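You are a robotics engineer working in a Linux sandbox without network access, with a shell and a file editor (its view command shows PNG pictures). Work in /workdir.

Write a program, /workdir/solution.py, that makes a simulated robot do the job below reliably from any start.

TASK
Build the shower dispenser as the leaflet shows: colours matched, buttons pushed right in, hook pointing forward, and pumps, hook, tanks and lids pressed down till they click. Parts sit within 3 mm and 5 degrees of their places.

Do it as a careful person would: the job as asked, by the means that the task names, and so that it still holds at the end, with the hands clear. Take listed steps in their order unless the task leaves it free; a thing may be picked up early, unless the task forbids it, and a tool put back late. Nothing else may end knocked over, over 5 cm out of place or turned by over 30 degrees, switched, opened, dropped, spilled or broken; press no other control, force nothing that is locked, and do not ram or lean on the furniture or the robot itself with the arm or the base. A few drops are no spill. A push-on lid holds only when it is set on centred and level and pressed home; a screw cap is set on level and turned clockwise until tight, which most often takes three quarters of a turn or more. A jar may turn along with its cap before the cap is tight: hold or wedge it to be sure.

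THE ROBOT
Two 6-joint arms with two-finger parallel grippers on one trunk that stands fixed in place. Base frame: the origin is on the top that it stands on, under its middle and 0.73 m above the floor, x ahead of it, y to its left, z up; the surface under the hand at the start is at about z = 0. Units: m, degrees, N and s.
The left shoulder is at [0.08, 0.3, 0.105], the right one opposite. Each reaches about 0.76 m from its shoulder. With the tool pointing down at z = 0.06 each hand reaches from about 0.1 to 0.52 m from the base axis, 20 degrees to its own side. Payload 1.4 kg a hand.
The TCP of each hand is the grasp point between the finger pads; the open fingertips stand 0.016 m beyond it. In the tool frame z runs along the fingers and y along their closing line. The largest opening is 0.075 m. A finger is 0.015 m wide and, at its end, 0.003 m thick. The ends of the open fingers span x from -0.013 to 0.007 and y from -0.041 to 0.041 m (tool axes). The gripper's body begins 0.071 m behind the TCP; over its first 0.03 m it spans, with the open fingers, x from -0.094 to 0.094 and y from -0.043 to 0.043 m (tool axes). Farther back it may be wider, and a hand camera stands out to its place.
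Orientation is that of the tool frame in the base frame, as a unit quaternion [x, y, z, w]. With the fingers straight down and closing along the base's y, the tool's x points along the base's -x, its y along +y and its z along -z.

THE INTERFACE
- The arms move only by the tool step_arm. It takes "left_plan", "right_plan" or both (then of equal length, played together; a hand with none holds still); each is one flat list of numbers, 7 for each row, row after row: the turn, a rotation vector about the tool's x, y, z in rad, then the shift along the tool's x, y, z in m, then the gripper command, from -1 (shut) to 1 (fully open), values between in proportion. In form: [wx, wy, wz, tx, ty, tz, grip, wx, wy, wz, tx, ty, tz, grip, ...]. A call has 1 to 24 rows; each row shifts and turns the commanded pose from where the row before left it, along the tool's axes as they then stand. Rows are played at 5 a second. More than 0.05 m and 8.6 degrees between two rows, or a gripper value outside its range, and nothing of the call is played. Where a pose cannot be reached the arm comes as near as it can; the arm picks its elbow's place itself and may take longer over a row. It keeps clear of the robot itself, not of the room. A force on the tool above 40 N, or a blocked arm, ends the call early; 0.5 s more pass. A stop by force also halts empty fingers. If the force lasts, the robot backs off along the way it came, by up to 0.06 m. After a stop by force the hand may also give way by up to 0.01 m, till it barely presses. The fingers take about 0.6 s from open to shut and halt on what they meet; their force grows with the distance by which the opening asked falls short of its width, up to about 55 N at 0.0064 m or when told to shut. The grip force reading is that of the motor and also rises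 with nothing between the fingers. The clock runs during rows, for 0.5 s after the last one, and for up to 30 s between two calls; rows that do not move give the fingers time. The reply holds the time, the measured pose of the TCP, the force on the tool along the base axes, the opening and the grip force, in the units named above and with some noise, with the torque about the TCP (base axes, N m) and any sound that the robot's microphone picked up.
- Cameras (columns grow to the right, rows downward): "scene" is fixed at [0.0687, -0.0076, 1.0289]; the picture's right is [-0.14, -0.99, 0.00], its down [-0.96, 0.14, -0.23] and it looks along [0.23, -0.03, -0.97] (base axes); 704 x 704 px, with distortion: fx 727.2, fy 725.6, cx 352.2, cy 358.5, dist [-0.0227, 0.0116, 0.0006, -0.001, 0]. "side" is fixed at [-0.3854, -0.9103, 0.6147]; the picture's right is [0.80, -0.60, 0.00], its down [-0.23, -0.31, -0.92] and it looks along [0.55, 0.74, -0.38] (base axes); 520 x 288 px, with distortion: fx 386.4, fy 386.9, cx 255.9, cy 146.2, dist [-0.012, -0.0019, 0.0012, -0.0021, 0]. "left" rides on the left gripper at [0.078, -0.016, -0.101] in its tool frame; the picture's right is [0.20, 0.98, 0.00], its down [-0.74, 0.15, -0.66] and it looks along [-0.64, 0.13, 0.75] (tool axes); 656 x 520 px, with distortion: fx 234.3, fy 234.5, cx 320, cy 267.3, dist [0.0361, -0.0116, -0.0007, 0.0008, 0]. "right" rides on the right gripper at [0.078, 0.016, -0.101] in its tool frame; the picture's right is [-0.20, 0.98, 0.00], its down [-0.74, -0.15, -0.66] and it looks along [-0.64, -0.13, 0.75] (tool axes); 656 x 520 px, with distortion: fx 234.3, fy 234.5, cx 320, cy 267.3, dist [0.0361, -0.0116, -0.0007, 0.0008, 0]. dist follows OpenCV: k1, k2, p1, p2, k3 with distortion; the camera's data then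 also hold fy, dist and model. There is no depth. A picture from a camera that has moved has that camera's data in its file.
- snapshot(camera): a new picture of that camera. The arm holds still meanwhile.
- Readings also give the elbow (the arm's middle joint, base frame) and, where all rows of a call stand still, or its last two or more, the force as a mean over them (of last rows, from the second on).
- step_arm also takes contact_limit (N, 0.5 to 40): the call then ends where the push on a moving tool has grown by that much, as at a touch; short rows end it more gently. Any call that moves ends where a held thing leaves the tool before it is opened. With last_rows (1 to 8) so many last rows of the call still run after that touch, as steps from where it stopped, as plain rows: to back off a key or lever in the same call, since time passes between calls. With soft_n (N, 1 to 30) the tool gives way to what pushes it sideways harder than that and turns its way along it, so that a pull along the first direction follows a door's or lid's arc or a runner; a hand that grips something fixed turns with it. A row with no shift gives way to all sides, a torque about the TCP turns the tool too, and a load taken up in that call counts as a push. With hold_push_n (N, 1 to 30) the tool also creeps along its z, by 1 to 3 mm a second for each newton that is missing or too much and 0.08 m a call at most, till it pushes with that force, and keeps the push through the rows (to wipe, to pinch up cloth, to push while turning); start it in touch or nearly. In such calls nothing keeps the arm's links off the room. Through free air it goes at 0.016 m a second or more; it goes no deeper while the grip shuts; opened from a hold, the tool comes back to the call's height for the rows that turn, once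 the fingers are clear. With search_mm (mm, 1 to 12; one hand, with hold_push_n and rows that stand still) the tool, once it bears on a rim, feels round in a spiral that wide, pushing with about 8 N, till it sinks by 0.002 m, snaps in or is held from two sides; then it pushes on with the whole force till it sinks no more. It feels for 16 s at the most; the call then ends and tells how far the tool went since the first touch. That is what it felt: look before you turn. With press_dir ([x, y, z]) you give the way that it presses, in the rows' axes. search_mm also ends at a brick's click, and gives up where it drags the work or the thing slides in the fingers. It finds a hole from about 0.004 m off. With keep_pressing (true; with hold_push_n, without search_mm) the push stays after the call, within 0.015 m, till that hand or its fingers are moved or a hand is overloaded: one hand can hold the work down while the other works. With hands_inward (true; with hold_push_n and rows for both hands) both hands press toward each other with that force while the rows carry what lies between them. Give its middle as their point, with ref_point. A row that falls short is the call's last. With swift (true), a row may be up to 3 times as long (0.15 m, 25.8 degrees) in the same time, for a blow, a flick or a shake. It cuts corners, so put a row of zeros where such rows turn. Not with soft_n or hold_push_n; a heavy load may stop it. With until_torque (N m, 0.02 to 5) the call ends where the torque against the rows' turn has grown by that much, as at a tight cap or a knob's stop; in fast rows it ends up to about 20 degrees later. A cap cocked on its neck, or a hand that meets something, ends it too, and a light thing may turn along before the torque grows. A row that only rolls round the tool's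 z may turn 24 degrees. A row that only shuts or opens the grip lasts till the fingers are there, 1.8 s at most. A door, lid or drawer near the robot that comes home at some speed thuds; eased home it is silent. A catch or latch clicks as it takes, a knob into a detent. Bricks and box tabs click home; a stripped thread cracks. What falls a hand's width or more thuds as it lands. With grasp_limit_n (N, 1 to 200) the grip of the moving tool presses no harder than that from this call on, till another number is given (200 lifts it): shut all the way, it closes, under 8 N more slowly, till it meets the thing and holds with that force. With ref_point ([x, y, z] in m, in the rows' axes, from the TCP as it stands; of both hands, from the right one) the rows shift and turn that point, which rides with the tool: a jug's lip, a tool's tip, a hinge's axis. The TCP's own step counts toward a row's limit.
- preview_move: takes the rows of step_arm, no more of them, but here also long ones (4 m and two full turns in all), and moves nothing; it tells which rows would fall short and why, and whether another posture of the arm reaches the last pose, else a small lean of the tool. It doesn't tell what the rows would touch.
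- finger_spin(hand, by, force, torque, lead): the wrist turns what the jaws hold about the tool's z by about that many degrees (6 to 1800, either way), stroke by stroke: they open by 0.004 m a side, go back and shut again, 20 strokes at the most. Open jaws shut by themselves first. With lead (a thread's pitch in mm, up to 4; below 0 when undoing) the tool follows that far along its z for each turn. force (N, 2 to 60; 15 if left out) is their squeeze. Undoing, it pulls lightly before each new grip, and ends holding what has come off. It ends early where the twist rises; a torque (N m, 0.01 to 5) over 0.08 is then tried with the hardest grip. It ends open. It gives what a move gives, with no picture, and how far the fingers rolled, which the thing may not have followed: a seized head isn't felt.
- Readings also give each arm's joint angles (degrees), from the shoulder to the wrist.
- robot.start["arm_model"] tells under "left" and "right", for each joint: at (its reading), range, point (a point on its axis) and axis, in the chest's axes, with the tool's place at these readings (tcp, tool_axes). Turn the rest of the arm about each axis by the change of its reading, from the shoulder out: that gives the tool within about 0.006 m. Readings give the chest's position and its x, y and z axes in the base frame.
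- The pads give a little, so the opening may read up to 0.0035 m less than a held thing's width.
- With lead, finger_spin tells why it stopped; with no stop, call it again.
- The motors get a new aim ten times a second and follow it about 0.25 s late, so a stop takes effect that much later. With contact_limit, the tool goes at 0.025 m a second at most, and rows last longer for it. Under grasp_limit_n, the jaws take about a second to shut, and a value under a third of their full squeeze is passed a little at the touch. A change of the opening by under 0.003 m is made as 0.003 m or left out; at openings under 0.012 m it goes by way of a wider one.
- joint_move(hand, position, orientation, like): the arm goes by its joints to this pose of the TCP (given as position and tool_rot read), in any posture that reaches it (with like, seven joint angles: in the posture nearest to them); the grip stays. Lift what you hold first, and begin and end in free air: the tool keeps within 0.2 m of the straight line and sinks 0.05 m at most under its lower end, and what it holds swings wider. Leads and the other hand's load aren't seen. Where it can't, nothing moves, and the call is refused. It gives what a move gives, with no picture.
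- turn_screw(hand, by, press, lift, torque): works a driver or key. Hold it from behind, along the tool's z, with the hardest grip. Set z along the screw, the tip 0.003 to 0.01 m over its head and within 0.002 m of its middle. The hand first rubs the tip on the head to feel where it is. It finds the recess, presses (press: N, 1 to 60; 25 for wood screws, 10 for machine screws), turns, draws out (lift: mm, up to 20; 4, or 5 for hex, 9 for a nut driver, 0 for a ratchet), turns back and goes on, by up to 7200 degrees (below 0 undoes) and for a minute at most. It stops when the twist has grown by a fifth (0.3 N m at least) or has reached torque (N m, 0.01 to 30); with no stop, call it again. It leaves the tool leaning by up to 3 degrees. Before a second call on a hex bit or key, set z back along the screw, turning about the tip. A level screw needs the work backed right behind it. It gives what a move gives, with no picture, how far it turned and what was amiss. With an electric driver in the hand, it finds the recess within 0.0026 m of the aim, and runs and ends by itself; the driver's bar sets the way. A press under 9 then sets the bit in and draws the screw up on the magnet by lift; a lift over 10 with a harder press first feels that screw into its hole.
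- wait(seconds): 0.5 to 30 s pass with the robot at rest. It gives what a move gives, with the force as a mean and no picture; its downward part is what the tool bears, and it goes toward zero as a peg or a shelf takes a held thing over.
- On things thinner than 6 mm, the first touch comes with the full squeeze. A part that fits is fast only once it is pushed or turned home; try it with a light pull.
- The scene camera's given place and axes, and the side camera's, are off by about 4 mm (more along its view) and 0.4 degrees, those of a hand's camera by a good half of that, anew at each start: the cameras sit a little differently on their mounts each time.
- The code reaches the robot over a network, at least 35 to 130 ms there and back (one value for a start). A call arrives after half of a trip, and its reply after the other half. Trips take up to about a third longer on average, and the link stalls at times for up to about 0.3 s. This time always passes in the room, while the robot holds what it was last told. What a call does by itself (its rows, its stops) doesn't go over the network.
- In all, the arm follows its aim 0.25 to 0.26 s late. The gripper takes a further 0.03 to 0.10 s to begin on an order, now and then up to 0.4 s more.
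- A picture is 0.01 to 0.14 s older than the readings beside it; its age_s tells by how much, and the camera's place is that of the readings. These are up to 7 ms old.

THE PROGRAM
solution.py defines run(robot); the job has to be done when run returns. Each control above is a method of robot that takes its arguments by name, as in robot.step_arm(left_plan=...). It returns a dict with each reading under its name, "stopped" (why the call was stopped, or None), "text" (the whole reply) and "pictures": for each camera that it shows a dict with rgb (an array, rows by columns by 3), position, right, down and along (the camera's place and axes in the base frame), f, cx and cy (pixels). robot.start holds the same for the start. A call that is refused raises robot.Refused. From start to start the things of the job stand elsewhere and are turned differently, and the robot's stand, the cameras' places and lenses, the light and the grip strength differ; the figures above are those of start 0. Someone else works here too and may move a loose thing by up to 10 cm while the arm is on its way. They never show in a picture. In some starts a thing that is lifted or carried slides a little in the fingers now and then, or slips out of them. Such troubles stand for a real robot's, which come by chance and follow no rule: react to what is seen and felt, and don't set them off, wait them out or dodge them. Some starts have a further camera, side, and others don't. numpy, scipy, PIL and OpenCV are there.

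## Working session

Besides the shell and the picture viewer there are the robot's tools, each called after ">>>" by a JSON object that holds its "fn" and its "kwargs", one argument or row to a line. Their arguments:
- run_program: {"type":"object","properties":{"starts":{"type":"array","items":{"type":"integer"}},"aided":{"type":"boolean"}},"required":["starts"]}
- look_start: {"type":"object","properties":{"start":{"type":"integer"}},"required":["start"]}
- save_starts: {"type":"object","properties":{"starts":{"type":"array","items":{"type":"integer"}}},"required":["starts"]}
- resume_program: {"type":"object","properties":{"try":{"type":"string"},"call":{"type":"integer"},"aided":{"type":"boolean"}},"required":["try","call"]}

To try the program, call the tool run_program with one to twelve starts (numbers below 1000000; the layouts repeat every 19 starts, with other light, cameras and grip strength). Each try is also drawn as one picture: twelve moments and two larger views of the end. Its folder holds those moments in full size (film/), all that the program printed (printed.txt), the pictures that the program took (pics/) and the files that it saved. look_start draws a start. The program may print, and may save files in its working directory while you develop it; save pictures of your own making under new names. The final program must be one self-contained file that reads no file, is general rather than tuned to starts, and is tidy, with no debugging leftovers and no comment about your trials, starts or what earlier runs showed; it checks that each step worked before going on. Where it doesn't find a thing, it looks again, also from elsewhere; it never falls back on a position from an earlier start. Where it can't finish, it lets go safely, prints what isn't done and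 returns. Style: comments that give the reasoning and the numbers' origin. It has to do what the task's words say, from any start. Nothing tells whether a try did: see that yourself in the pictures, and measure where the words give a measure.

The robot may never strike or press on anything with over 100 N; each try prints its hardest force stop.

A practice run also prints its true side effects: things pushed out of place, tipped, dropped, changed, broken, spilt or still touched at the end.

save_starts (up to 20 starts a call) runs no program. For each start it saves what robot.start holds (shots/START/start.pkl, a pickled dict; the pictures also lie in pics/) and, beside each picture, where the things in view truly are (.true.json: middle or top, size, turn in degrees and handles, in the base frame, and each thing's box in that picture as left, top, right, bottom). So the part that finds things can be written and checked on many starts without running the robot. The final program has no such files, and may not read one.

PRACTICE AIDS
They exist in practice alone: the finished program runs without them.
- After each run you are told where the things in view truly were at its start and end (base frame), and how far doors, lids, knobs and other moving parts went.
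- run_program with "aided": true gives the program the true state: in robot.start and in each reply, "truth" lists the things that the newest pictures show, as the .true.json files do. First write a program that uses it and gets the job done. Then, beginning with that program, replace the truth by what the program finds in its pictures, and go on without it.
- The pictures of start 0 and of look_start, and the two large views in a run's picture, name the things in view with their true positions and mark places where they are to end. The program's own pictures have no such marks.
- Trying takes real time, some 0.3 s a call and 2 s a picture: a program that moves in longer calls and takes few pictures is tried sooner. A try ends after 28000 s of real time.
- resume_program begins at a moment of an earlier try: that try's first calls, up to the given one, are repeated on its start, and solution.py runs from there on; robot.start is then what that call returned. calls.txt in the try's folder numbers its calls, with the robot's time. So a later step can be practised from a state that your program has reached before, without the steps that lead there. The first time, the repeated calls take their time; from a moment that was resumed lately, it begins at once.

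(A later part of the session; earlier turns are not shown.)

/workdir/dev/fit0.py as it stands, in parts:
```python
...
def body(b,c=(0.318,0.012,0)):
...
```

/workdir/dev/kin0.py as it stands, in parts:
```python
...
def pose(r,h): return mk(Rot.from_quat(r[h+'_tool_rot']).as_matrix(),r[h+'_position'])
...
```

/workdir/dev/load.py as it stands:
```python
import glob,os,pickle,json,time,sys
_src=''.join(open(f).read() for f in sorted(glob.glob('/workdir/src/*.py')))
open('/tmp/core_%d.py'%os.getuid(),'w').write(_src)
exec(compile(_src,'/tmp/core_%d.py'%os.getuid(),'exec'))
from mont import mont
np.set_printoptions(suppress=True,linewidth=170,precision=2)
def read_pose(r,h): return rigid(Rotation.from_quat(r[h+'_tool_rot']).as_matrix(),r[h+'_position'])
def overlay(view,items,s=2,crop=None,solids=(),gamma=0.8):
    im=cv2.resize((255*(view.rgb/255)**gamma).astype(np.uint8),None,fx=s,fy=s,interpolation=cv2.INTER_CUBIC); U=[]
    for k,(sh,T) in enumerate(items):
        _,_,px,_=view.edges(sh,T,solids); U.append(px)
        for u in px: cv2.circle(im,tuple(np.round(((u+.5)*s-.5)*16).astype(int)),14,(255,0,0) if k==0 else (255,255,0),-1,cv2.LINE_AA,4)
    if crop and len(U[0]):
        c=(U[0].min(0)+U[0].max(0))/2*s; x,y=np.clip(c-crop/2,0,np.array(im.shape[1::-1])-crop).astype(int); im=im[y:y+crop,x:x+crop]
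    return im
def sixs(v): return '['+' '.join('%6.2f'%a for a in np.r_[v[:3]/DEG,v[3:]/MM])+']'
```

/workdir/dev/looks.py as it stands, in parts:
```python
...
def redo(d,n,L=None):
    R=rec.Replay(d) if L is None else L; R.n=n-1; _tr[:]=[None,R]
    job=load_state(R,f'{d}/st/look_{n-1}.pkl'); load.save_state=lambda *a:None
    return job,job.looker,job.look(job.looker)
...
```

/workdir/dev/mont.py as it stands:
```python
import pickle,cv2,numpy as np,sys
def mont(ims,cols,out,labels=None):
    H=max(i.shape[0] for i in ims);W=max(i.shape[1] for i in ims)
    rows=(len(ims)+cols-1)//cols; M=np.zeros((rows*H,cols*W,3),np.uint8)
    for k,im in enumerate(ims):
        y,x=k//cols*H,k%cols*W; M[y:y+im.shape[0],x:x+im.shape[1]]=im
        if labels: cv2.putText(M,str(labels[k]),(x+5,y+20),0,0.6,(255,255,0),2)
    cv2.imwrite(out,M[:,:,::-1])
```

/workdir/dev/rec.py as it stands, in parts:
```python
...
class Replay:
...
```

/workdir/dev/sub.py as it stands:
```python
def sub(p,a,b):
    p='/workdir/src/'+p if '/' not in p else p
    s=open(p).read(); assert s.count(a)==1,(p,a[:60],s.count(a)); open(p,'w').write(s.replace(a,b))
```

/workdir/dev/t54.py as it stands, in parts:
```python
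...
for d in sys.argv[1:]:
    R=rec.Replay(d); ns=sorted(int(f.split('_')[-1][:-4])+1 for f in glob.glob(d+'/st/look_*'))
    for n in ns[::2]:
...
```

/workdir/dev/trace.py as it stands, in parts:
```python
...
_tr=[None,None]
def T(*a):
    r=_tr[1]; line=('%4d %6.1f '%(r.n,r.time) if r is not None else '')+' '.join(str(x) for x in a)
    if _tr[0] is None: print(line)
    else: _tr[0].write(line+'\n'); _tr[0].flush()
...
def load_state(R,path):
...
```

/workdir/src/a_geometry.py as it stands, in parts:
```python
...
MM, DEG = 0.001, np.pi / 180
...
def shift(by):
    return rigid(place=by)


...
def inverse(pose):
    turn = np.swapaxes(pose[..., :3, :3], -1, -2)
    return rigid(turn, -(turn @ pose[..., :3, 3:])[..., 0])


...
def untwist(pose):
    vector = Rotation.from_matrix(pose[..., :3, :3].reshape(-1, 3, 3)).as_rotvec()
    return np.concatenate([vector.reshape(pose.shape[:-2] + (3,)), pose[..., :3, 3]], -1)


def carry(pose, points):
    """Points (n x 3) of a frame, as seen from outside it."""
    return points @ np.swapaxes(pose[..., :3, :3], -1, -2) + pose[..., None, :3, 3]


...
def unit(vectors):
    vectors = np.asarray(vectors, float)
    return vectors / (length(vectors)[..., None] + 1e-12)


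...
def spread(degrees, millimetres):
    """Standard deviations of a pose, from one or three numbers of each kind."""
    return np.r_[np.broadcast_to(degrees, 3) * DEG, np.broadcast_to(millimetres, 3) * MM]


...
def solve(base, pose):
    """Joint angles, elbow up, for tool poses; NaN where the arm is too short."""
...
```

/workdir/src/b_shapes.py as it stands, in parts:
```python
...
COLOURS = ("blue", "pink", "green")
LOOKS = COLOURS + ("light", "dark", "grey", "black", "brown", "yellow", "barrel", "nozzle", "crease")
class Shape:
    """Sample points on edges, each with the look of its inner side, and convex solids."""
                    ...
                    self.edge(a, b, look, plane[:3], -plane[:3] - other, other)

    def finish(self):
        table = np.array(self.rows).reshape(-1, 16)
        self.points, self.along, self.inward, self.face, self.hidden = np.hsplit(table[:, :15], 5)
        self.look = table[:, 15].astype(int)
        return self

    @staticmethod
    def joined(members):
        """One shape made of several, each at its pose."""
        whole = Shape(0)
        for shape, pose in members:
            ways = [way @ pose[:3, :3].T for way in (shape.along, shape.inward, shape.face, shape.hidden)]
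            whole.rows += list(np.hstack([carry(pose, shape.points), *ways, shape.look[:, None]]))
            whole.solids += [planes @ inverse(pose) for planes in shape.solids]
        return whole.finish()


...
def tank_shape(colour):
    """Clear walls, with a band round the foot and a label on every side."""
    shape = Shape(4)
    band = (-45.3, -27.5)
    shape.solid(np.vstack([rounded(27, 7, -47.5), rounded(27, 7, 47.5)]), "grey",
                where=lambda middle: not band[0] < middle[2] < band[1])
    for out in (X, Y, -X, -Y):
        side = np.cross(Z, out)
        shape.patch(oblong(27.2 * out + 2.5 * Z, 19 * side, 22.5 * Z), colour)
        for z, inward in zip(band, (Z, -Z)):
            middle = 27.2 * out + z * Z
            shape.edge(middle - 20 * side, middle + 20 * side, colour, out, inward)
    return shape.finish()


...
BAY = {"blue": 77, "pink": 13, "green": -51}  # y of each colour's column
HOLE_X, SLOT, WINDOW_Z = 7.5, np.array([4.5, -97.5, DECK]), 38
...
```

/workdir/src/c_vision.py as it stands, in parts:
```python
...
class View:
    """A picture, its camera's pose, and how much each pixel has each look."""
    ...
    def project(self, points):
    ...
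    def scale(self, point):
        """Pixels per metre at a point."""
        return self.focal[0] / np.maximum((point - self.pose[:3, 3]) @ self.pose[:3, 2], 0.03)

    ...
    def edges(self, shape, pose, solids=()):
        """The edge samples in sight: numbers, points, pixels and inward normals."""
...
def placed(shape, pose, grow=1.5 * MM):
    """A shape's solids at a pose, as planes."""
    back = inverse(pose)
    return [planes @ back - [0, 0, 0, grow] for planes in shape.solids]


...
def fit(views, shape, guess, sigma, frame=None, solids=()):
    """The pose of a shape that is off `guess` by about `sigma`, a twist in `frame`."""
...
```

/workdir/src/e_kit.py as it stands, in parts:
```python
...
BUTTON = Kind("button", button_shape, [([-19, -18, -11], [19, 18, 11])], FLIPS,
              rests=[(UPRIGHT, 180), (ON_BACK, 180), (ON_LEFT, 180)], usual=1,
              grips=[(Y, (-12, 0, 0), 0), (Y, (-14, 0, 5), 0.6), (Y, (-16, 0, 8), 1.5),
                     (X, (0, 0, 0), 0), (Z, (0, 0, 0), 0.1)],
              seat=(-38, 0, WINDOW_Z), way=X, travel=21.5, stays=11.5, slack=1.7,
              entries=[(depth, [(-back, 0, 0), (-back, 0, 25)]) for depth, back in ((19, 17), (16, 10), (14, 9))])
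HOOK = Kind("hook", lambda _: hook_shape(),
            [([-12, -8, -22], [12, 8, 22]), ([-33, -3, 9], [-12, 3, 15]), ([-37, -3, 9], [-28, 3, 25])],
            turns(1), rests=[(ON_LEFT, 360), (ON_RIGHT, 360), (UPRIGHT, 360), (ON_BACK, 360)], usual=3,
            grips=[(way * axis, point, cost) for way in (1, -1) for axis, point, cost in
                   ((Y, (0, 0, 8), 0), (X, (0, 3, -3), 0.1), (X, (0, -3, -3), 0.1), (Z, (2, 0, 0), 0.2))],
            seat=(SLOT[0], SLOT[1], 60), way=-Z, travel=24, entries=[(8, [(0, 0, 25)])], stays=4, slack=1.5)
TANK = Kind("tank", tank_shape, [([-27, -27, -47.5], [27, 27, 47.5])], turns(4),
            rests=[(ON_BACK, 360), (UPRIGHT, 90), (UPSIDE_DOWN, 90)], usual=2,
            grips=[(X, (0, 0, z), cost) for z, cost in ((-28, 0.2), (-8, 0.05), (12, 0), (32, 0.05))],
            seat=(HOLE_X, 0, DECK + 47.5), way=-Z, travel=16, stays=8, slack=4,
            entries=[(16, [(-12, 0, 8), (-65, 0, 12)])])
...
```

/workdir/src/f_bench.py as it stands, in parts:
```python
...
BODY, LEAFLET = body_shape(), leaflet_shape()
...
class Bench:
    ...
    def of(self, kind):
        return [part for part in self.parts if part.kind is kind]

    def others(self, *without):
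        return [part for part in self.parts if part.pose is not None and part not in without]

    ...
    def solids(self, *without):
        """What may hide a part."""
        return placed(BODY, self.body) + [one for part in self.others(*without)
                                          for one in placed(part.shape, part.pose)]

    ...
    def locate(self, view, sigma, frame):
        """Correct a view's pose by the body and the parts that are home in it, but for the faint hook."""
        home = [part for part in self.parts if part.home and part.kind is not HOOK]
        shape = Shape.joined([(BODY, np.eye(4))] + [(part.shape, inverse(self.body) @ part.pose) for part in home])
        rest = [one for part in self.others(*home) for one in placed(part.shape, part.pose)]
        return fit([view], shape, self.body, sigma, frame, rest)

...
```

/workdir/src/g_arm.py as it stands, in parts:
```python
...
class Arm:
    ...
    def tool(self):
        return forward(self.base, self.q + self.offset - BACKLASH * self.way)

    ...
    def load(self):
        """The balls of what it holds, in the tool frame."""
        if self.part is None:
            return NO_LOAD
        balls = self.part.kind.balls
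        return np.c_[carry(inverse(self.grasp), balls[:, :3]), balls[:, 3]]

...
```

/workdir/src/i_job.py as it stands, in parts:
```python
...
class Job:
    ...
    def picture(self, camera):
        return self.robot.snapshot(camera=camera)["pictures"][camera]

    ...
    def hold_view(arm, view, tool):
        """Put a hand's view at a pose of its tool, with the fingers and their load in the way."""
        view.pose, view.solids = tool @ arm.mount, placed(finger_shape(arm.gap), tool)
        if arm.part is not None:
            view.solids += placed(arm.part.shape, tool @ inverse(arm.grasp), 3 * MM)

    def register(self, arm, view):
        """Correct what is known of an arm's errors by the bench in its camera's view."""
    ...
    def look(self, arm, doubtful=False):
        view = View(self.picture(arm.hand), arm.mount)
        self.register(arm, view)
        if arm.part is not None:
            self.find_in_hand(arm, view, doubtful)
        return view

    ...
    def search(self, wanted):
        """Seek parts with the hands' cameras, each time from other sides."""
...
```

```bash
cd /workdir/dev; cat > t55.py <<'E'
"""refine the tank's marks from the looks at tanks that are home"""
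from looks import *
import glob,collections
from load import _tr,_job
load.T=lambda *a:None
G=collections.defaultdict(list)
for d in sys.argv[1:]:
    R=rec.Replay(d); ns=sorted(int(f.split('_')[-1][:-4])+1 for f in glob.glob(d+'/st/look_*'))
    for n in ns:
        R.n=n-1; _tr[:]=[None,R]; job=load_state(R,f'{d}/st/look_{n-1}.pkl'); arm=job.looker; b=job.bench
        if not any(p.home for p in b.of(TANK)) or (d[-2:]=='35' and n>655): continue
        v=View(job.picture(arm.hand),arm.mount); tool=arm.tool(); job.hold_view(arm,v,tool)
        sol=[o for p in b.others() for o in placed(p.shape,p.pose)]
        f=fit([v],BODY,b.body,spread(0.7,3),tool,sol)
        if f.count<90 or f.score<0.65: continue
        v.pose=b.body@inverse(f.pose)@v.pose
        for p in b.of(TANK):
            if not p.home: continue
            sh=p.shape; i,pt,px,nn=v.edges(sh,p.pose,b.solids(p))
            if not len(i): continue
            off,st=v.search(sh.look[i],px,nn,max(3,3*MM*np.median(v.scale(pt))))
            for k in range(len(i)):
                if st[k]<0.6: continue
                j=i[k]; P=sh.points[j]/MM; horiz=abs(sh.along[j,2])<0.5; mark=sh.look[j]<3
                out=sh.face[j]; rate=lambda w:((v.project(pt[k:k+1]+MM*(p.pose[:3,:3]@w))-px[k])[0]@nn[k])
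                if mark: key=('z%.1f'%P[2]) if horiz else 'side'; w=Z if horiz else -sh.inward[j]
                else: key='rim%.0f'%P[2] if horiz else 'wall'; w=Z if horiz else np.cross(Z,unit(P*[1,1,0])); out=unit(P*[1,1,0])
                G[key].append((off[k],rate(w),rate(out)))
    del R
for k,v in sorted(G.items()):
    v=np.array(v); A=v[:,1:]; y=v[:,0]; x=np.zeros(2)
    for _ in range(20):
        w=1/(1+((y-A@x)/0.8)**2); x=np.linalg.solve(A.T@(w[:,None]*A)+np.eye(2),A.T@(w*y))
    print(k,len(v),'along/out',x,'inl %.2f'%np.mean(abs(y-A@x)<1))
E
python3 t55.py ../runs/020_start20 ../runs/020_start24 ../runs/020_start31 ../runs/020_start35
```

```text
rim48 375 along/out [0.02 0.16] inl 0.75
side 1416 along/out [-0.14  0.15] inl 0.92
wall 579 along/out [-0.22 -0.01] inl 0.58
z-20.0 670 along/out [ 2.03 -0.01] inl 0.98
z-27.5 639 along/out [1.96 0.11] inl 1.00
z-45.3 728 along/out [ 1.75 -0.27] inl 0.98
z25.0 654 along/out [1.85 0.15] inl 0.96
```

```bash
cd /workdir/dev; python3 - <<'E'
from sub import sub
sub('b_shapes.py',"band = (-45.3, -27.5)","band = (-43.5, -25.5)")
sub('b_shapes.py',"27.2 * out + 2.5 * Z, 19 * side","27.3 * out + 4.5 * Z, 18.9 * side")
sub('e_kit.py',"seat=(-38, 0, WINDOW_Z), way=X, travel=21.5,","seat=(-37.5, 0, WINDOW_Z - 0.4), way=X, travel=22,")
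sub('b_shapes.py','''        """One shape made of several, each at its pose."""
        whole = Shape(0)
        for shape, pose in members:
            ways = [way @ pose[:3, :3].T for way in (shape.along, shape.inward, shape.face, shape.hidden)]
            whole.rows += list(np.hstack([carry(pose, shape.points), *ways, shape.look[:, None]]))
            whole.solids += [planes @ inverse(pose) for planes in shape.solids]
        return whole.finish()
''','''        """This shape with others at their poses. Of those, only dark and coloured edges are plain enough."""
        whole = Shape(0)
        whole.rows, whole.solids = list(self.rows), list(self.solids)
        for shape, pose in members:
            ways = [way @ pose[:3, :3].T for way in (shape.along, shape.inward, shape.face, shape.hidden)]
            rows = np.hstack([carry(pose, shape.points), *ways, shape.look[:, None]])
            whole.rows += [row for row, look in zip(rows, shape.look) if LOOKS[look] in COLOURS + ("dark",)]
            whole.solids += [planes @ inverse(pose) for planes in shape.solids]
        return whole.finish()
''')
sub('b_shapes.py',"    @staticmethod\n    def joined(members):","    def joined(self, members):")
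sub('f_bench.py','''in it, but for the faint hook."""
        home = [part for part in self.parts if part.home and part.kind is not HOOK]
        shape = Shape.joined([(BODY, np.eye(4))] + [(part.shape, inverse(self.body) @ part.pose) for part in home])
''','''in it."""
        home = [part for part in self.parts if part.home]
        shape = BODY.joined((part.shape, inverse(self.body) @ part.pose) for part in home)
''')
E
cat > t56.py <<'E'
"""redo all looks of runs with the present code: registration scores"""
from looks import *
import glob,collections
from load import _tr,_job,_loc
load.T=lambda *a:None
rows=[]
for d in sys.argv[1:]:
    R=rec.Replay(d); ns=sorted(int(f.split('_')[-1][:-4])+1 for f in glob.glob(d+'/st/look_*'))
    for n in ns:
        R.n=n-1; _tr[:]=[None,R]; job=load_state(R,f'{d}/st/look_{n-1}.pkl'); arm=job.looker; b=job.bench
        if not any(p.home for p in b.parts) or (d.endswith('020_start35') and n>655): continue
        for p in b.of(BUTTON):
            if p.home: p.pose=b.body@shift(BUTTON.seat+BAY[p.colour]*MM*Y)
        v=View(job.picture(arm.hand),arm.mount); t0=arm.tool(); ok=job.register(arm,v); f=max(_loc,key=lambda f:f.merit)
        rows.append((d[-2:],n,ok,f.score,f.count,sixs(untwist(inverse(t0)@arm.tool()))))
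    del R
s=np.array([r[3] for r in rows]); print(len(s),np.percentile(s,[0,5,10,25,50]))
for r in rows:
    if not r[2]: print('%s %d %s %.2f/%d'%r[:5])
E
time python3 t56.py ../runs/020_start20 ../runs/020_start24 ../runs/020_start31 ../runs/020_start35
```

```text
403 [0.42 0.53 0.6  0.71 0.78]
20 218 False 0.42/109
20 238 False 0.49/107
20 248 False 0.45/120
20 276 False 0.47/165
20 284 False 0.47/170
20 312 False 0.49/277
20 319 False 0.44/170
24 287 False 0.44/201
24 300 False 0.50/189
24 308 False 0.49/189
31 246 False 0.50/22
31 344 False 0.43/247
31 349 False 0.43/222
35 330 False 0.49/191
real	3m5.816s
user	3m4.539s
sys	0m0.524s
```

```bash
cd /workdir; wc -l src/*; cat src/i_job.py
```

```text
   164 src/a_geometry.py
   201 src/b_shapes.py
   269 src/c_vision.py
   103 src/d_space.py
   114 src/e_kit.py
   253 src/f_bench.py
   232 src/g_arm.py
   208 src/h_plan.py
   533 src/i_job.py
  2077 total


# --------------------------------------------------------------------------
# The job.
# --------------------------------------------------------------------------

SURE = 0.5  # the body scores 0.6 to 0.9 where it is truly found
WORKSPACE = ([-140, -120, 0], [150, 130, 100])  # nothing is laid aside before or behind the body
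ALOFT = [box([100, -900, 0], [900, 900, 125])]  # kept clear while tall parts may stand anywhere


class Job:
    def __init__(self, robot):
        self.robot, self.bench, self.rng = robot, Bench(), np.random.default_rng(0)
        self.arms = [Arm(robot, hand) for hand in SIDE]
        for arm, other in zip(self.arms, self.arms[::-1]):
            arm.neighbour = other.outline(other.parked)
        self.scene = given_pose(robot.start["pictures"]["scene"])
        self.searches = self.setbacks = 0

    # ----- Getting about

    def boxes(self, arm, *without):
        return self.bench.obstacles(*without) + [one for other in self.arms if other is not arm
                                                 for one in other.outline(other.q)]

    def move(self, arm, goal, extra=()):
        boxes, load = self.boxes(arm) + list(extra), arm.load()
        for _ in range(3):
            way = route(arm.wanted, goal, lambda q: arm.gaps(q, arm.opening, boxes, load), self.rng)
            if way is not None:
                return arm.travel(way[1:])
        raise Trouble(f"the {arm.hand} arm finds no free way")

    def clear_start(self):
        """The fingers may start round the top of a standing tank: first straight up."""
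        for arm in self.arms:
            lifts = arm.solve(shift(np.arange(0, 0.05, 0.005)[:, None] * Z) @ arm.tool())
            arm.follow(lifts[limit_gap(lifts) >= min(limit_gap(arm.q), DEG) - 1e-6])
            arm.travel([READY, arm.parked])

    def viewpoints(self, arm, target, count, extra=()):
        """Postures, unlike each other, that show a point to the hand's camera from 15 to 28 cm."""
        draws = self.rng.normal(size=(8000, 7))
        along = unit(draws[:, :3] * [0.6, 0.6, 0.2] + [0.4, 0, -1])
        right = unit(np.cross(along, draws[:, 3:6]))
        eye = target - along * self.rng.uniform(0.15, 0.28, (len(draws), 1))
        # The fingers fill the picture's lower half, so the point is put above the middle.
        cameras = rigid(np.stack([right, np.cross(along, right), along], -1), eye) @ about(X, -0.3 + 0.08 * draws[:, 6])
        q = arm.solve(cameras @ inverse(arm.mount))
        in_sight = box_gaps(np.linspace(eye, target, 20, axis=1), 0, self.bench.fixtures()).min(-1) > 0
        q = q[in_sight & (limit_gap(q) > 8 * DEG)]
        q = q[arm.gaps(q, FULL_GAP, self.boxes(arm) + list(extra)).min(-1) > 0.03]
        if not len(q):
            return []
        chosen = [q[length(q - np.median(q, 0)).argmin()]]
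        while len(chosen) < count:
            chosen.append(q[length((q[:, None] - chosen) * LEVER).min(1).argmax()])
        return chosen

    # ----- Looking

    def picture(self, camera):
        return self.robot.snapshot(camera=camera)["pictures"][camera]

    @staticmethod
    def hold_view(arm, view, tool):
        """Put a hand's view at a pose of its tool, with the fingers and their load in the way."""
        view.pose, view.solids = tool @ arm.mount, placed(finger_shape(arm.gap), tool)
        if arm.part is not None:
            view.solids += placed(arm.part.shape, tool @ inverse(arm.grasp), 3 * MM)

    def register(self, arm, view):
        """Correct what is known of an arm's errors by the bench in its camera's view."""
        sigma, best = arm.uncertainty(), None
        near = np.clip(1.5 * sigma, spread(0.5, 2), spread(1.5, 6))  # how far one fit reaches
        lost = (sigma > near).any()
        for attempt in range(40 if lost else 6):
            errors = self.rng.multivariate_normal(np.zeros(15), arm.doubt) * min(attempt / 4, 1)
            tool = arm.tool() @ twist(arm.slopes() @ errors + near * self.rng.normal(size=6) * (attempt > 0))
            self.hold_view(arm, view, tool)
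            found = self.bench.locate(view, near, tool)
            if found.count > (40 if lost else 12) and (best is None or found.merit > best[0].merit):
                best = found, self.bench.body @ inverse(found.pose) @ tool
            if best is not None and best[0].score > SURE + 0.15:
                break
        good = best is not None and best[0].score > SURE
        if good:
            self.hold_view(arm, view, best[1])
            found = self.bench.locate(view, spread(0.5, 2), best[1])
            arm.learn(self.bench.body @ inverse(found.pose) @ best[1], found.weight)
        self.hold_view(arm, view, arm.tool())
        return good

    def look(self, arm, doubtful=False):
        view = View(self.picture(arm.hand), arm.mount)
        self.register(arm, view)
        if arm.part is not None:
            self.find_in_hand(arm, view, doubtful)
        return view

    def find_in_hand(self, arm, view, doubtful):
        """Between flat pads a part can only slide, and turn about the closing line."""
        tool, solids = arm.tool(), self.bench.solids()
        view.solids = placed(finger_shape(arm.gap), tool)
        view.blind = np.maximum(view.blind, 0.6)  # glare may wash a face's colour out
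        guess, pads = tool @ inverse(arm.grasp), tool @ shift(PAD * Z)

        def near(pose, degrees, millimetres):
            sigma = spread([0.6, degrees, 0.6], [millimetres, 0.4, millimetres])
            return fit([view], arm.part.shape, pose, sigma, pads, solids)

        best = near(guess, 1.3, 1.2)
        if doubtful or best.score < SURE + 0.05:  # it may have been taken askew, or have slipped
            slides = spread(0, [3, 0, 3]) * self.rng.normal(size=(19, 6))
            slipped = pads @ about(Y, np.arange(-45, 46, 5) * DEG) @ twist(slides) @ inverse(pads)
            rough = sorted((near(one @ guess, 3, 5) for one in slipped), key=lambda one: -one.merit)
            found = max((near(one.pose, 3, 2.5) for one in rough[:6]), key=lambda one: one.merit)
            lead = 0.05 if doubtful else 0.17
            if found.score > max(best.score + lead, SURE) and found.merit > (1 + lead) * best.merit:
                best = found
        self.debug = best
        if best.score > 0.35:
            arm.grasp = inverse(best.pose) @ tool
        self.hold_view(arm, view, tool)

    def calibrate(self, arm):
        """Find the camera's place by the fingers, then the arm's errors by the body."""
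        # Until then the hand may be 3 cm off, so it stays above the tallest part.
        mount, fingers, good = arm.mount, [], 0
        for q in self.viewpoints(arm, self.bench.body[:3, 3] + (DECK + 1) * MM * Z, 8, ALOFT):
            self.move(arm, q, ALOFT)
            picture = self.picture(arm.hand)
            fingers.append(View(picture, mount))
            found = fit(fingers, finger_shape(arm.gap), np.eye(4), spread(0.25, [1.7, 1.7, 3]), mount)
            arm.mount = inverse(found.pose) @ mount
            good += self.register(arm, View(picture, mount))
            if good == 4:
                return self.move(arm, arm.parked, ALOFT)
        raise Trouble(f"the {arm.hand} camera does not find the dispenser body")

    def scene_view(self):
        return View(self.picture("scene"), self.scene)

    def find_bench(self):
        view = self.scene_view()
        if not self.bench.find_body(view):
            raise Trouble("the dispenser body is not to be seen")
        # The body, standing level on the table, fixes the frame that all else is measured in.
        found = self.bench.locate(view, spread(0.5, [5, 5, 8]), view.pose)
        self.scene = view.pose = self.bench.body @ inverse(found.pose) @ view.pose
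        self.bench.find_surroundings(view)

    def park(self, but=None):
        for arm in self.arms:
            if arm is not but and not arm.is_parked():
                self.move(arm, arm.parked)

    def survey(self):
        self.park()
        view = self.scene_view()
        self.bench.review(view, False)
        return view

    def look_at(self, spot, number=1, extra=()):
        """The view from one of a spot's viewpoints, with the nearer hand that has any."""
        for arm in sorted(self.arms, key=lambda arm: length(arm.stand - spot)):
            self.park(but=arm)
            for q in self.viewpoints(arm, spot, number, extra)[-1:]:
                self.move(arm, q, extra)
                if arm.opening < FULL_GAP:
                    arm.set_fingers(FULL_GAP)
                yield self.look(arm)
                return

    def search(self, wanted):
        """Seek parts with the hands' cameras, each time from other sides."""
        bench, scene = self.bench, self.survey()
        self.searches += 1
        for part in wanted:  # one that has been handled may have dropped into its seat
            for seat in bench.seats(part) if part.attempts and part.pose is None else []:
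                face = seat[:3, 3] - 1.1 * seat[:3, :3] @ part.kind.nose
                there = [(seat @ pose, half) for pose, half in part.kind.boxes]
                for view in self.look_at(face, self.searches, ALOFT + there):
                    found = bench.in_seat(view, part, seat)
                    if found.score - bench.mistrust(part, seat) > 0.35 and found.count > 12:
                        part.seat, part.pose = seat, found.pose
        # The board is gone over in ten fields, first those that the scene camera sees least of.
        fields = carry(bench.body, np.mgrid[-80:66:145, -300:301:150, 25:26].reshape(3, -1).T * MM)
        around = np.mgrid[-70:71:14, -70:71:14, 0:1].reshape(3, -1).T * MM
        for field in sorted(fields, key=lambda field: scene.sees(field + around, bench.solids()).mean()):
            if any(part.pose is None for part in wanted):
                for view in self.look_at(field, self.searches, ALOFT):
                    bench.review(view, True)

    def lose(self, part, why):
        self.bench.ghosts.append((part.kind.name, part.pose[:3, 3]))
        part.pose = part.seat = None
        raise Trouble(f"the {part.name} {why}")

    # ----- Taking and putting

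    def hover(self, arm, station, tool, load=NO_LOAD):
        """A pose over another in which the arm has room to come and go."""
        poses = shift((station.clear(tool) + np.arange(0, 0.1, 0.01)[:, None]) * station.out) @ tool
        q = arm.solve(poses)
        within = np.minimum.accumulate(limit_gap(q)) > 2 * DEG
        within[0] = True
        room = arm.gaps(q[within], arm.opening, station.boxes, load).min(-1)
        return poses[np.minimum(room, 20 * MM).argmax()]

    @staticmethod
    @contextlib.contextmanager
    def way_out(arm, *poses):
        """At close quarters, trouble first takes the hand back by these poses."""
        try:
            yield
        except Trouble:
            with contextlib.suppress(Trouble):
                arm.ease()
                if arm.part is None and arm.opening == 0 and arm.gap > 3 * MM:
                    arm.set_fingers(arm.gap + OPENING)
                for pose in poses:
                    arm.glide(pose, 5 * MM)
            raise

    def fetch(self, plan):
        """Bring a hand over the part, look again, and plan again until the hand is in place."""
        part, arm = plan.part, None
        for _ in range(5):
            cost, chosen, tool, number, here = plan.pick(near=arm)
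            if not np.isfinite(cost):
                raise Trouble(f"there is no way to take the {part.name}")
            width, off = part.kind.widths[number], inverse(chosen.tool()) @ tool
            if chosen is arm and across(off[:3, 3], arm.tool()[2, :3]) < 15 * MM \
                    and length(untwist(off)[:3]) < 15 * DEG:
                break
            arm = chosen
            self.park(but=arm)
            arm.opening = here.opening(arm, tool, width)
            self.move(arm, arm.solve(self.hover(arm, here, tool)))
            if part in self.bench.review(self.look(arm), True):
                self.lose(part, "is not where it was")
        else:
            raise Trouble(f"the {part.name} looks different each time")

        arm.opening = here.opening(arm, tool, width)
        with self.way_out(arm, shift(here.clear(tool) * Z) @ tool):
            arm.settle(shift((here.clear(tool) - 15 * MM) * Z) @ tool, 15 * MM * Z, Z, PAD * Z, 1.3 * MM)
            arm.glide(tool, 6 * MM)
            miss = untwist(inverse(tool) @ arm.tool())
            arm.set_fingers(0)
            if not -5 * MM < arm.gap - width < 3 * MM:
                raise Trouble(f"the fingers did not close on the {part.name}")
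            if part.kind is BUTTON and width > 30 * MM:  # the pads give by 0.7 mm
                felt = (36 if arm.gap < 36.3 * MM else 38) * MM
                part.pose = part.pose @ turns(4)[int(abs(felt - width) > MM)]
                part.bias, width = 1, felt
            # The pads centre and square the part, so only the rest of the miss stays.
            arm.grasp = inverse(part.pose) @ tool @ twist(miss * [0, 1, 0, 1, 0, 1])
            arm.part, arm.width, arm.taken_at, part.held, part.pose = part, width, tool, True, None
            arm.glide(self.hover(arm, here, tool, arm.load()))
        self.look(arm, doubtful=self.bench.may_lean(part, here.pose))
        return arm

    def deliver(self, plan, arm):
        """Take the held part to its next station, planned anew if it has shifted on the way."""
        for _ in range(3):
            station = plan.place(arm)
            pose, grasp = station.pose, arm.grasp
            if station.seat is None:
                self.move(arm, arm.solve(self.hover(arm, station, pose @ grasp, arm.load())))
            else:
                self.move(arm, arm.solve(shift(station.lead[-1]) @ pose @ grasp))
            self.look(arm)
            far, turn = apart(grasp, arm.grasp)
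            if far < 3 * MM and turn < 5 * DEG:
                break
        (self.set_down if station.seat is None else self.insert)(arm, station)
        return station

    def let_go(self, arm, station):
        part, tool = arm.part, arm.tool()
        part.pose, part.held, arm.part = tool @ inverse(arm.grasp), False, None
        arm.set_fingers(arm.width + OPENING)
        arm.opening = station.opening(arm, tool, arm.width)
        arm.glide(self.hover(arm, station, tool), 6 * MM)

    def set_down(self, arm, station):
        part, tool = arm.part, station.pose @ arm.grasp
        with self.way_out(arm, shift(station.clear(tool) * Z) @ tool):
            arm.glide(shift(8 * MM * Z) @ tool)
            arm.glide(shift(-2 * MM * Z) @ tool, 3 * MM)
            self.let_go(arm, station)
        part.pose = station.pose

    def insert(self, arm, station):
        """Peck at the seat until the part sinks in: line it up, go in lightly, else lift it off."""
        part, kind, out, pose = arm.part, arm.part.kind, station.out, station.pose
        clearance = station.depth + 3 * MM
        back = station.lead[0] - out * clearance
        back *= min(1, 14 * MM / length(back))
        side = np.cross(out, station.seat[:3, 1])
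        clicks = arm.clicks
        with self.way_out(arm, *(shift(np.vstack([out * clearance, station.lead])) @ pose @ arm.grasp)):
            for lead in station.lead[-2::-1]:
                arm.glide(shift(lead) @ pose @ arm.grasp)
            for peck in range(9):
                # Should the camera mislead, later pecks go round its aim, 137 degrees apart.
                nudge = spin(out * peck * 137 * DEG)[:3, :3] @ side * 0.4 * kind.slack * max(peck - 1, 0) ** 0.5
                goal = shift(nudge) @ pose
                for _ in range(3):
                    gate = shift(out * clearance) @ goal @ arm.grasp
                    nose = carry(inverse(arm.grasp), kind.nose[None])[0]
                    arm.settle(gate, back, out, nose, 0.4 * kind.slack)
                    self.look(arm)
                    aside = arm.aside(shift(out * clearance) @ goal @ arm.grasp, out, nose)
                    if aside < 0.6 * kind.slack:
                        break
                if aside > 2 * kind.slack:
                    raise Trouble(f"the {part.name} cannot be lined up")
                if self.sink(arm, station, goal @ arm.grasp, nose):
                    part.seat, part.presses = station.seat, 0
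                    self.let_go(arm, station)
                    if arm.clicks > clicks and kind is not BUTTON:
                        part.arrive()
                    return
                arm.glide(shift(out * clearance) @ goal @ arm.grasp, 4 * MM)
            raise Trouble(f"the {part.name} does not go into its seat")

    def sink(self, arm, station, goal, nose):
        """Go in with a few newtons. Tells whether the part is deep enough to stay."""
        def short():
            end = carry(arm.tool() @ inverse(arm.grasp), kind.nose[None]) - carry(station.pose, kind.nose[None])
            return end[0] @ station.out

        kind = arm.part.kind
        arm.glide(goal, 2.5 * MM)
        for force in (4, 7):
            if short() > 2 * MM:
                arm.bear(goal, -station.out, nose, -force * station.out)
        arm.ease()
        self.look(arm)
        return station.depth - short() > kind.stays

    # ----- Pressing home

    def measure(self, part, view):
        """By how much a part stands proud of its seat."""
        found = self.bench.in_seat(view, part, part.seat)
        self.debug = found
        if found.score > 0.3:
            part.pose = found.pose
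        elif found.count > 12 and part.kind is not HOOK:  # that one is too faint to be sure of
            self.lose(part, "is not in its seat")
        return (part.seat[:3, 3] - part.pose[:3, 3]) @ part.seat[:3, :3] @ part.kind.way

    def best_push(self, part):
        """An arm that is out already is worth something."""
        return min((Push(arm, part.kind, part.seat, self.bench.obstacles(part)) for arm in self.arms),
                   key=lambda push: push.cost + 0.5 * push.arm.is_parked())

    def press(self, part):
        """Look how a part sits, and push it in harder step by step until it clicks."""
        push = self.best_push(part)
        if not np.isfinite(push.cost):
            raise Trouble(f"there is no room to press the {part.name}")
        arm, slides = push.arm, part.kind is BUTTON
        self.park(but=arm)
        arm.opening = push.gap + 5 * MM * (push.gap > 0)
        self.move(arm, arm.solve(push.before(push.rise)))
        proud = max(self.measure(part, self.look(arm)), 0)
        # A button has no catch: it is home if it is seen there after a push. The camera
        # errs by about 1 mm, so the more pushes there were, the more is put down to that.
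        if part.presses >= (1 if slides else 3) and proud < min(1 + part.presses / 2, 2.8) * MM:
            if not slides:
                print(f"The {part.name} is down, but no click was heard.")
            return part.arrive()
        part.presses += 1
        # The robot stops at a reading of 40 N, to which some 46 N are commanded.
        forces = LIGHT * np.linspace(0.6, min(part.presses, 3), 2) if slides else (10, 18, 25, 31, 37, 43, 49)
        clicks = arm.clicks
        try:
            with self.way_out(arm, push.before(push.rise)):
                arm.settle(push.before(push.rise - 18 * MM if push.width else proud + 5 * MM),
                           -15 * MM * push.way, push.way, push.point, 1.2 * MM)
                if push.width:
                    arm.glide(push.before(proud), 5 * MM)
                    arm.set_fingers(0)
                    if arm.gap < push.width - 6 * MM:
                        self.lose(part, "is not felt in its seat")
                arm.glide(push.tool, 3 * MM)
                for force in forces:
                    if arm.clicks == clicks:
                        beyond = arm.bear(push.tool, push.way, push.point, force * push.direction)
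                        if beyond > (6 + force / 4) * MM:  # the arm flexes by 0.12 mm for each newton
                            self.lose(part, "is not felt in its seat")
                arm.ease()
                if push.width:
                    arm.set_fingers(push.gap)
                arm.glide(push.before(push.rise), 6 * MM)
        finally:
            if arm.clicks > clicks and part.seat is not None and not slides:
                part.arrive()

    def inspect(self):
        """The later work may have jolted a button, as nothing holds them in."""
        for view in self.look_at(carry(self.bench.body, np.array([[-60, BAY["pink"], 50]]) * MM)[0]):
            for part in self.bench.of(BUTTON):
                part.home, part.presses = False, 0
                if self.measure(part, view) < 1.8 * MM:
                    part.arrive()

    # ----- The order of work

    def unblock(self, plan, cost):
        """The plan itself, or one to lay aside a neighbour first, if that comes cheaper."""
        part, choices = plan.part, [(min(cost, 99) + plan.part.attempts, plan)]
        places = np.array([part.pose] + self.bench.seats(part))[:, :3, 3] * [1, 1, 0]
        keep_free = [box([-100, -100, 0], [100, 100, 100], shift(place)) for place in places]
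        keep_free.append(box(*WORKSPACE, self.bench.body))
        for other in self.bench.others(part):
            distance = length(places - other.pose[:3, 3] * [1, 1, 0]).min()
            if other.seat is None and distance < 0.15:
                eased = min(Plan(self.bench, self.arms, part, ignore=other).pick()[0], 50 + 100 * distance)
                if eased + REGRASP < cost:
                    aside = Plan(self.bench, self.arms, other, keep_free)
                    choices.append((eased + REGRASP + aside.pick()[0], aside))
        return min(choices, key=lambda choice: choice[0])[1]

    def advance(self, waiting):
        """Bring one of the parts of the present step nearer to being home."""
        for part in waiting:
            if part.seat is not None:
                part.attempts += 1
                return self.press(part)
        self.survey()
        plans = [Plan(self.bench, self.arms, part) for part in waiting if part.pose is not None]
        if not plans:
            self.search(waiting)
            if all(part.pose is None for part in waiting):
                raise Trouble(f"the {waiting[0].name} is not to be found")
            return
        cost, plan = min(((plan.pick()[0], plan) for plan in plans), key=lambda one: one[0] + one[1].part.attempts)
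        plan.part.attempts += 1
        if cost + plan.part.attempts > 4 * REGRASP + 1:
            plan = self.unblock(plan, cost)
        self.convey(plan)

    def convey(self, plan):
        for _ in range(4):
            if self.deliver(plan, self.fetch(plan)) in plan.goals:
                break
            plan = Plan(self.bench, self.arms, plan.part, plan.keep_free)

    def make_way(self, part):
        """Lay a part aside if the tanks, once they stand, would bar the hands from it."""
        if part.pose is not None and part.seat is None:
            tanks = box([-20, -78, DECK], [35, 104, 170], self.bench.body)
            now, later = (Station(part.kind, part.pose, self.bench.obstacles(part) + more).costs(self.arms).min()
                          for more in ([], [tanks]))
            if later > now + 2 * REGRASP:
                self.convey(Plan(self.bench, self.arms, part, [box(*WORKSPACE, self.bench.body)]))

    def recover(self):
        """Empty the hands: what has slipped out is looked for anew, what is held is laid down."""
        for arm in self.arms:
            part = arm.part
            if part is not None and arm.gap < arm.width - 6 * MM:
                arm.part, part.held = None, False
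            elif part is not None:
                self.look(arm)
                self.deliver(Plan(self.bench, self.arms, part, keep_free=[]), arm)

    def attempt(self, step, *arguments):
        """Tells whether a step went well. After many setbacks the job is given up."""
        try:
            self.recover()
            step(*arguments)
            return True
        except Exception as trouble:  # also a refused call, or sums that fail on an odd picture
            self.report(trouble)
            self.setbacks += 1
            if self.setbacks > 12:
                raise Trouble("there were too many setbacks") from trouble
            return False

    def persist(self, step, *arguments):
        while not self.attempt(step, *arguments):
            pass

    def build(self, kind):
        while waiting := [part for part in self.bench.of(kind) if not part.home]:
            if min(part.attempts for part in waiting) > 15:
                raise Trouble(f"the {waiting[0].name} does not go home")
            self.attempt(self.advance, waiting)

    def begin(self):
        self.clear_start()
        self.persist(self.find_bench)
        for arm in self.arms:
            self.persist(self.calibrate, arm)
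        self.attempt(self.search, self.bench.parts)  # what is not known cannot be steered clear of

    def work(self):
        self.begin()
        for kind in STEPS:
            for part in 2 * self.bench.parts if kind is TANK else ():  # twice, in case of a setback
                self.attempt(self.make_way, part)
            self.build(kind)
        self.attempt(self.inspect)
        self.build(BUTTON)

    def finish(self):
        """Lay down what is still held, take the hands clear, and tell how the work stands."""
        for step in (self.recover, self.recover, self.park, self.park) if self.bench.body is not None else ():
            with contextlib.suppress(Trouble, self.robot.Refused):
                step()
        undone = [part.name for kind in STEPS for part in self.bench.of(kind) if not part.home]
        print(f"Not done: {', '.join(undone)}." if undone else "The dispenser is built.")

    def report(self, trouble):
        print(f"Setback: {trouble}.")


def run(robot):
    job = Job(robot)
    try:
        job.work()
    except Trouble as trouble:
        print(f"Stopped, as {trouble}.")
    finally:
        job.finish()
```

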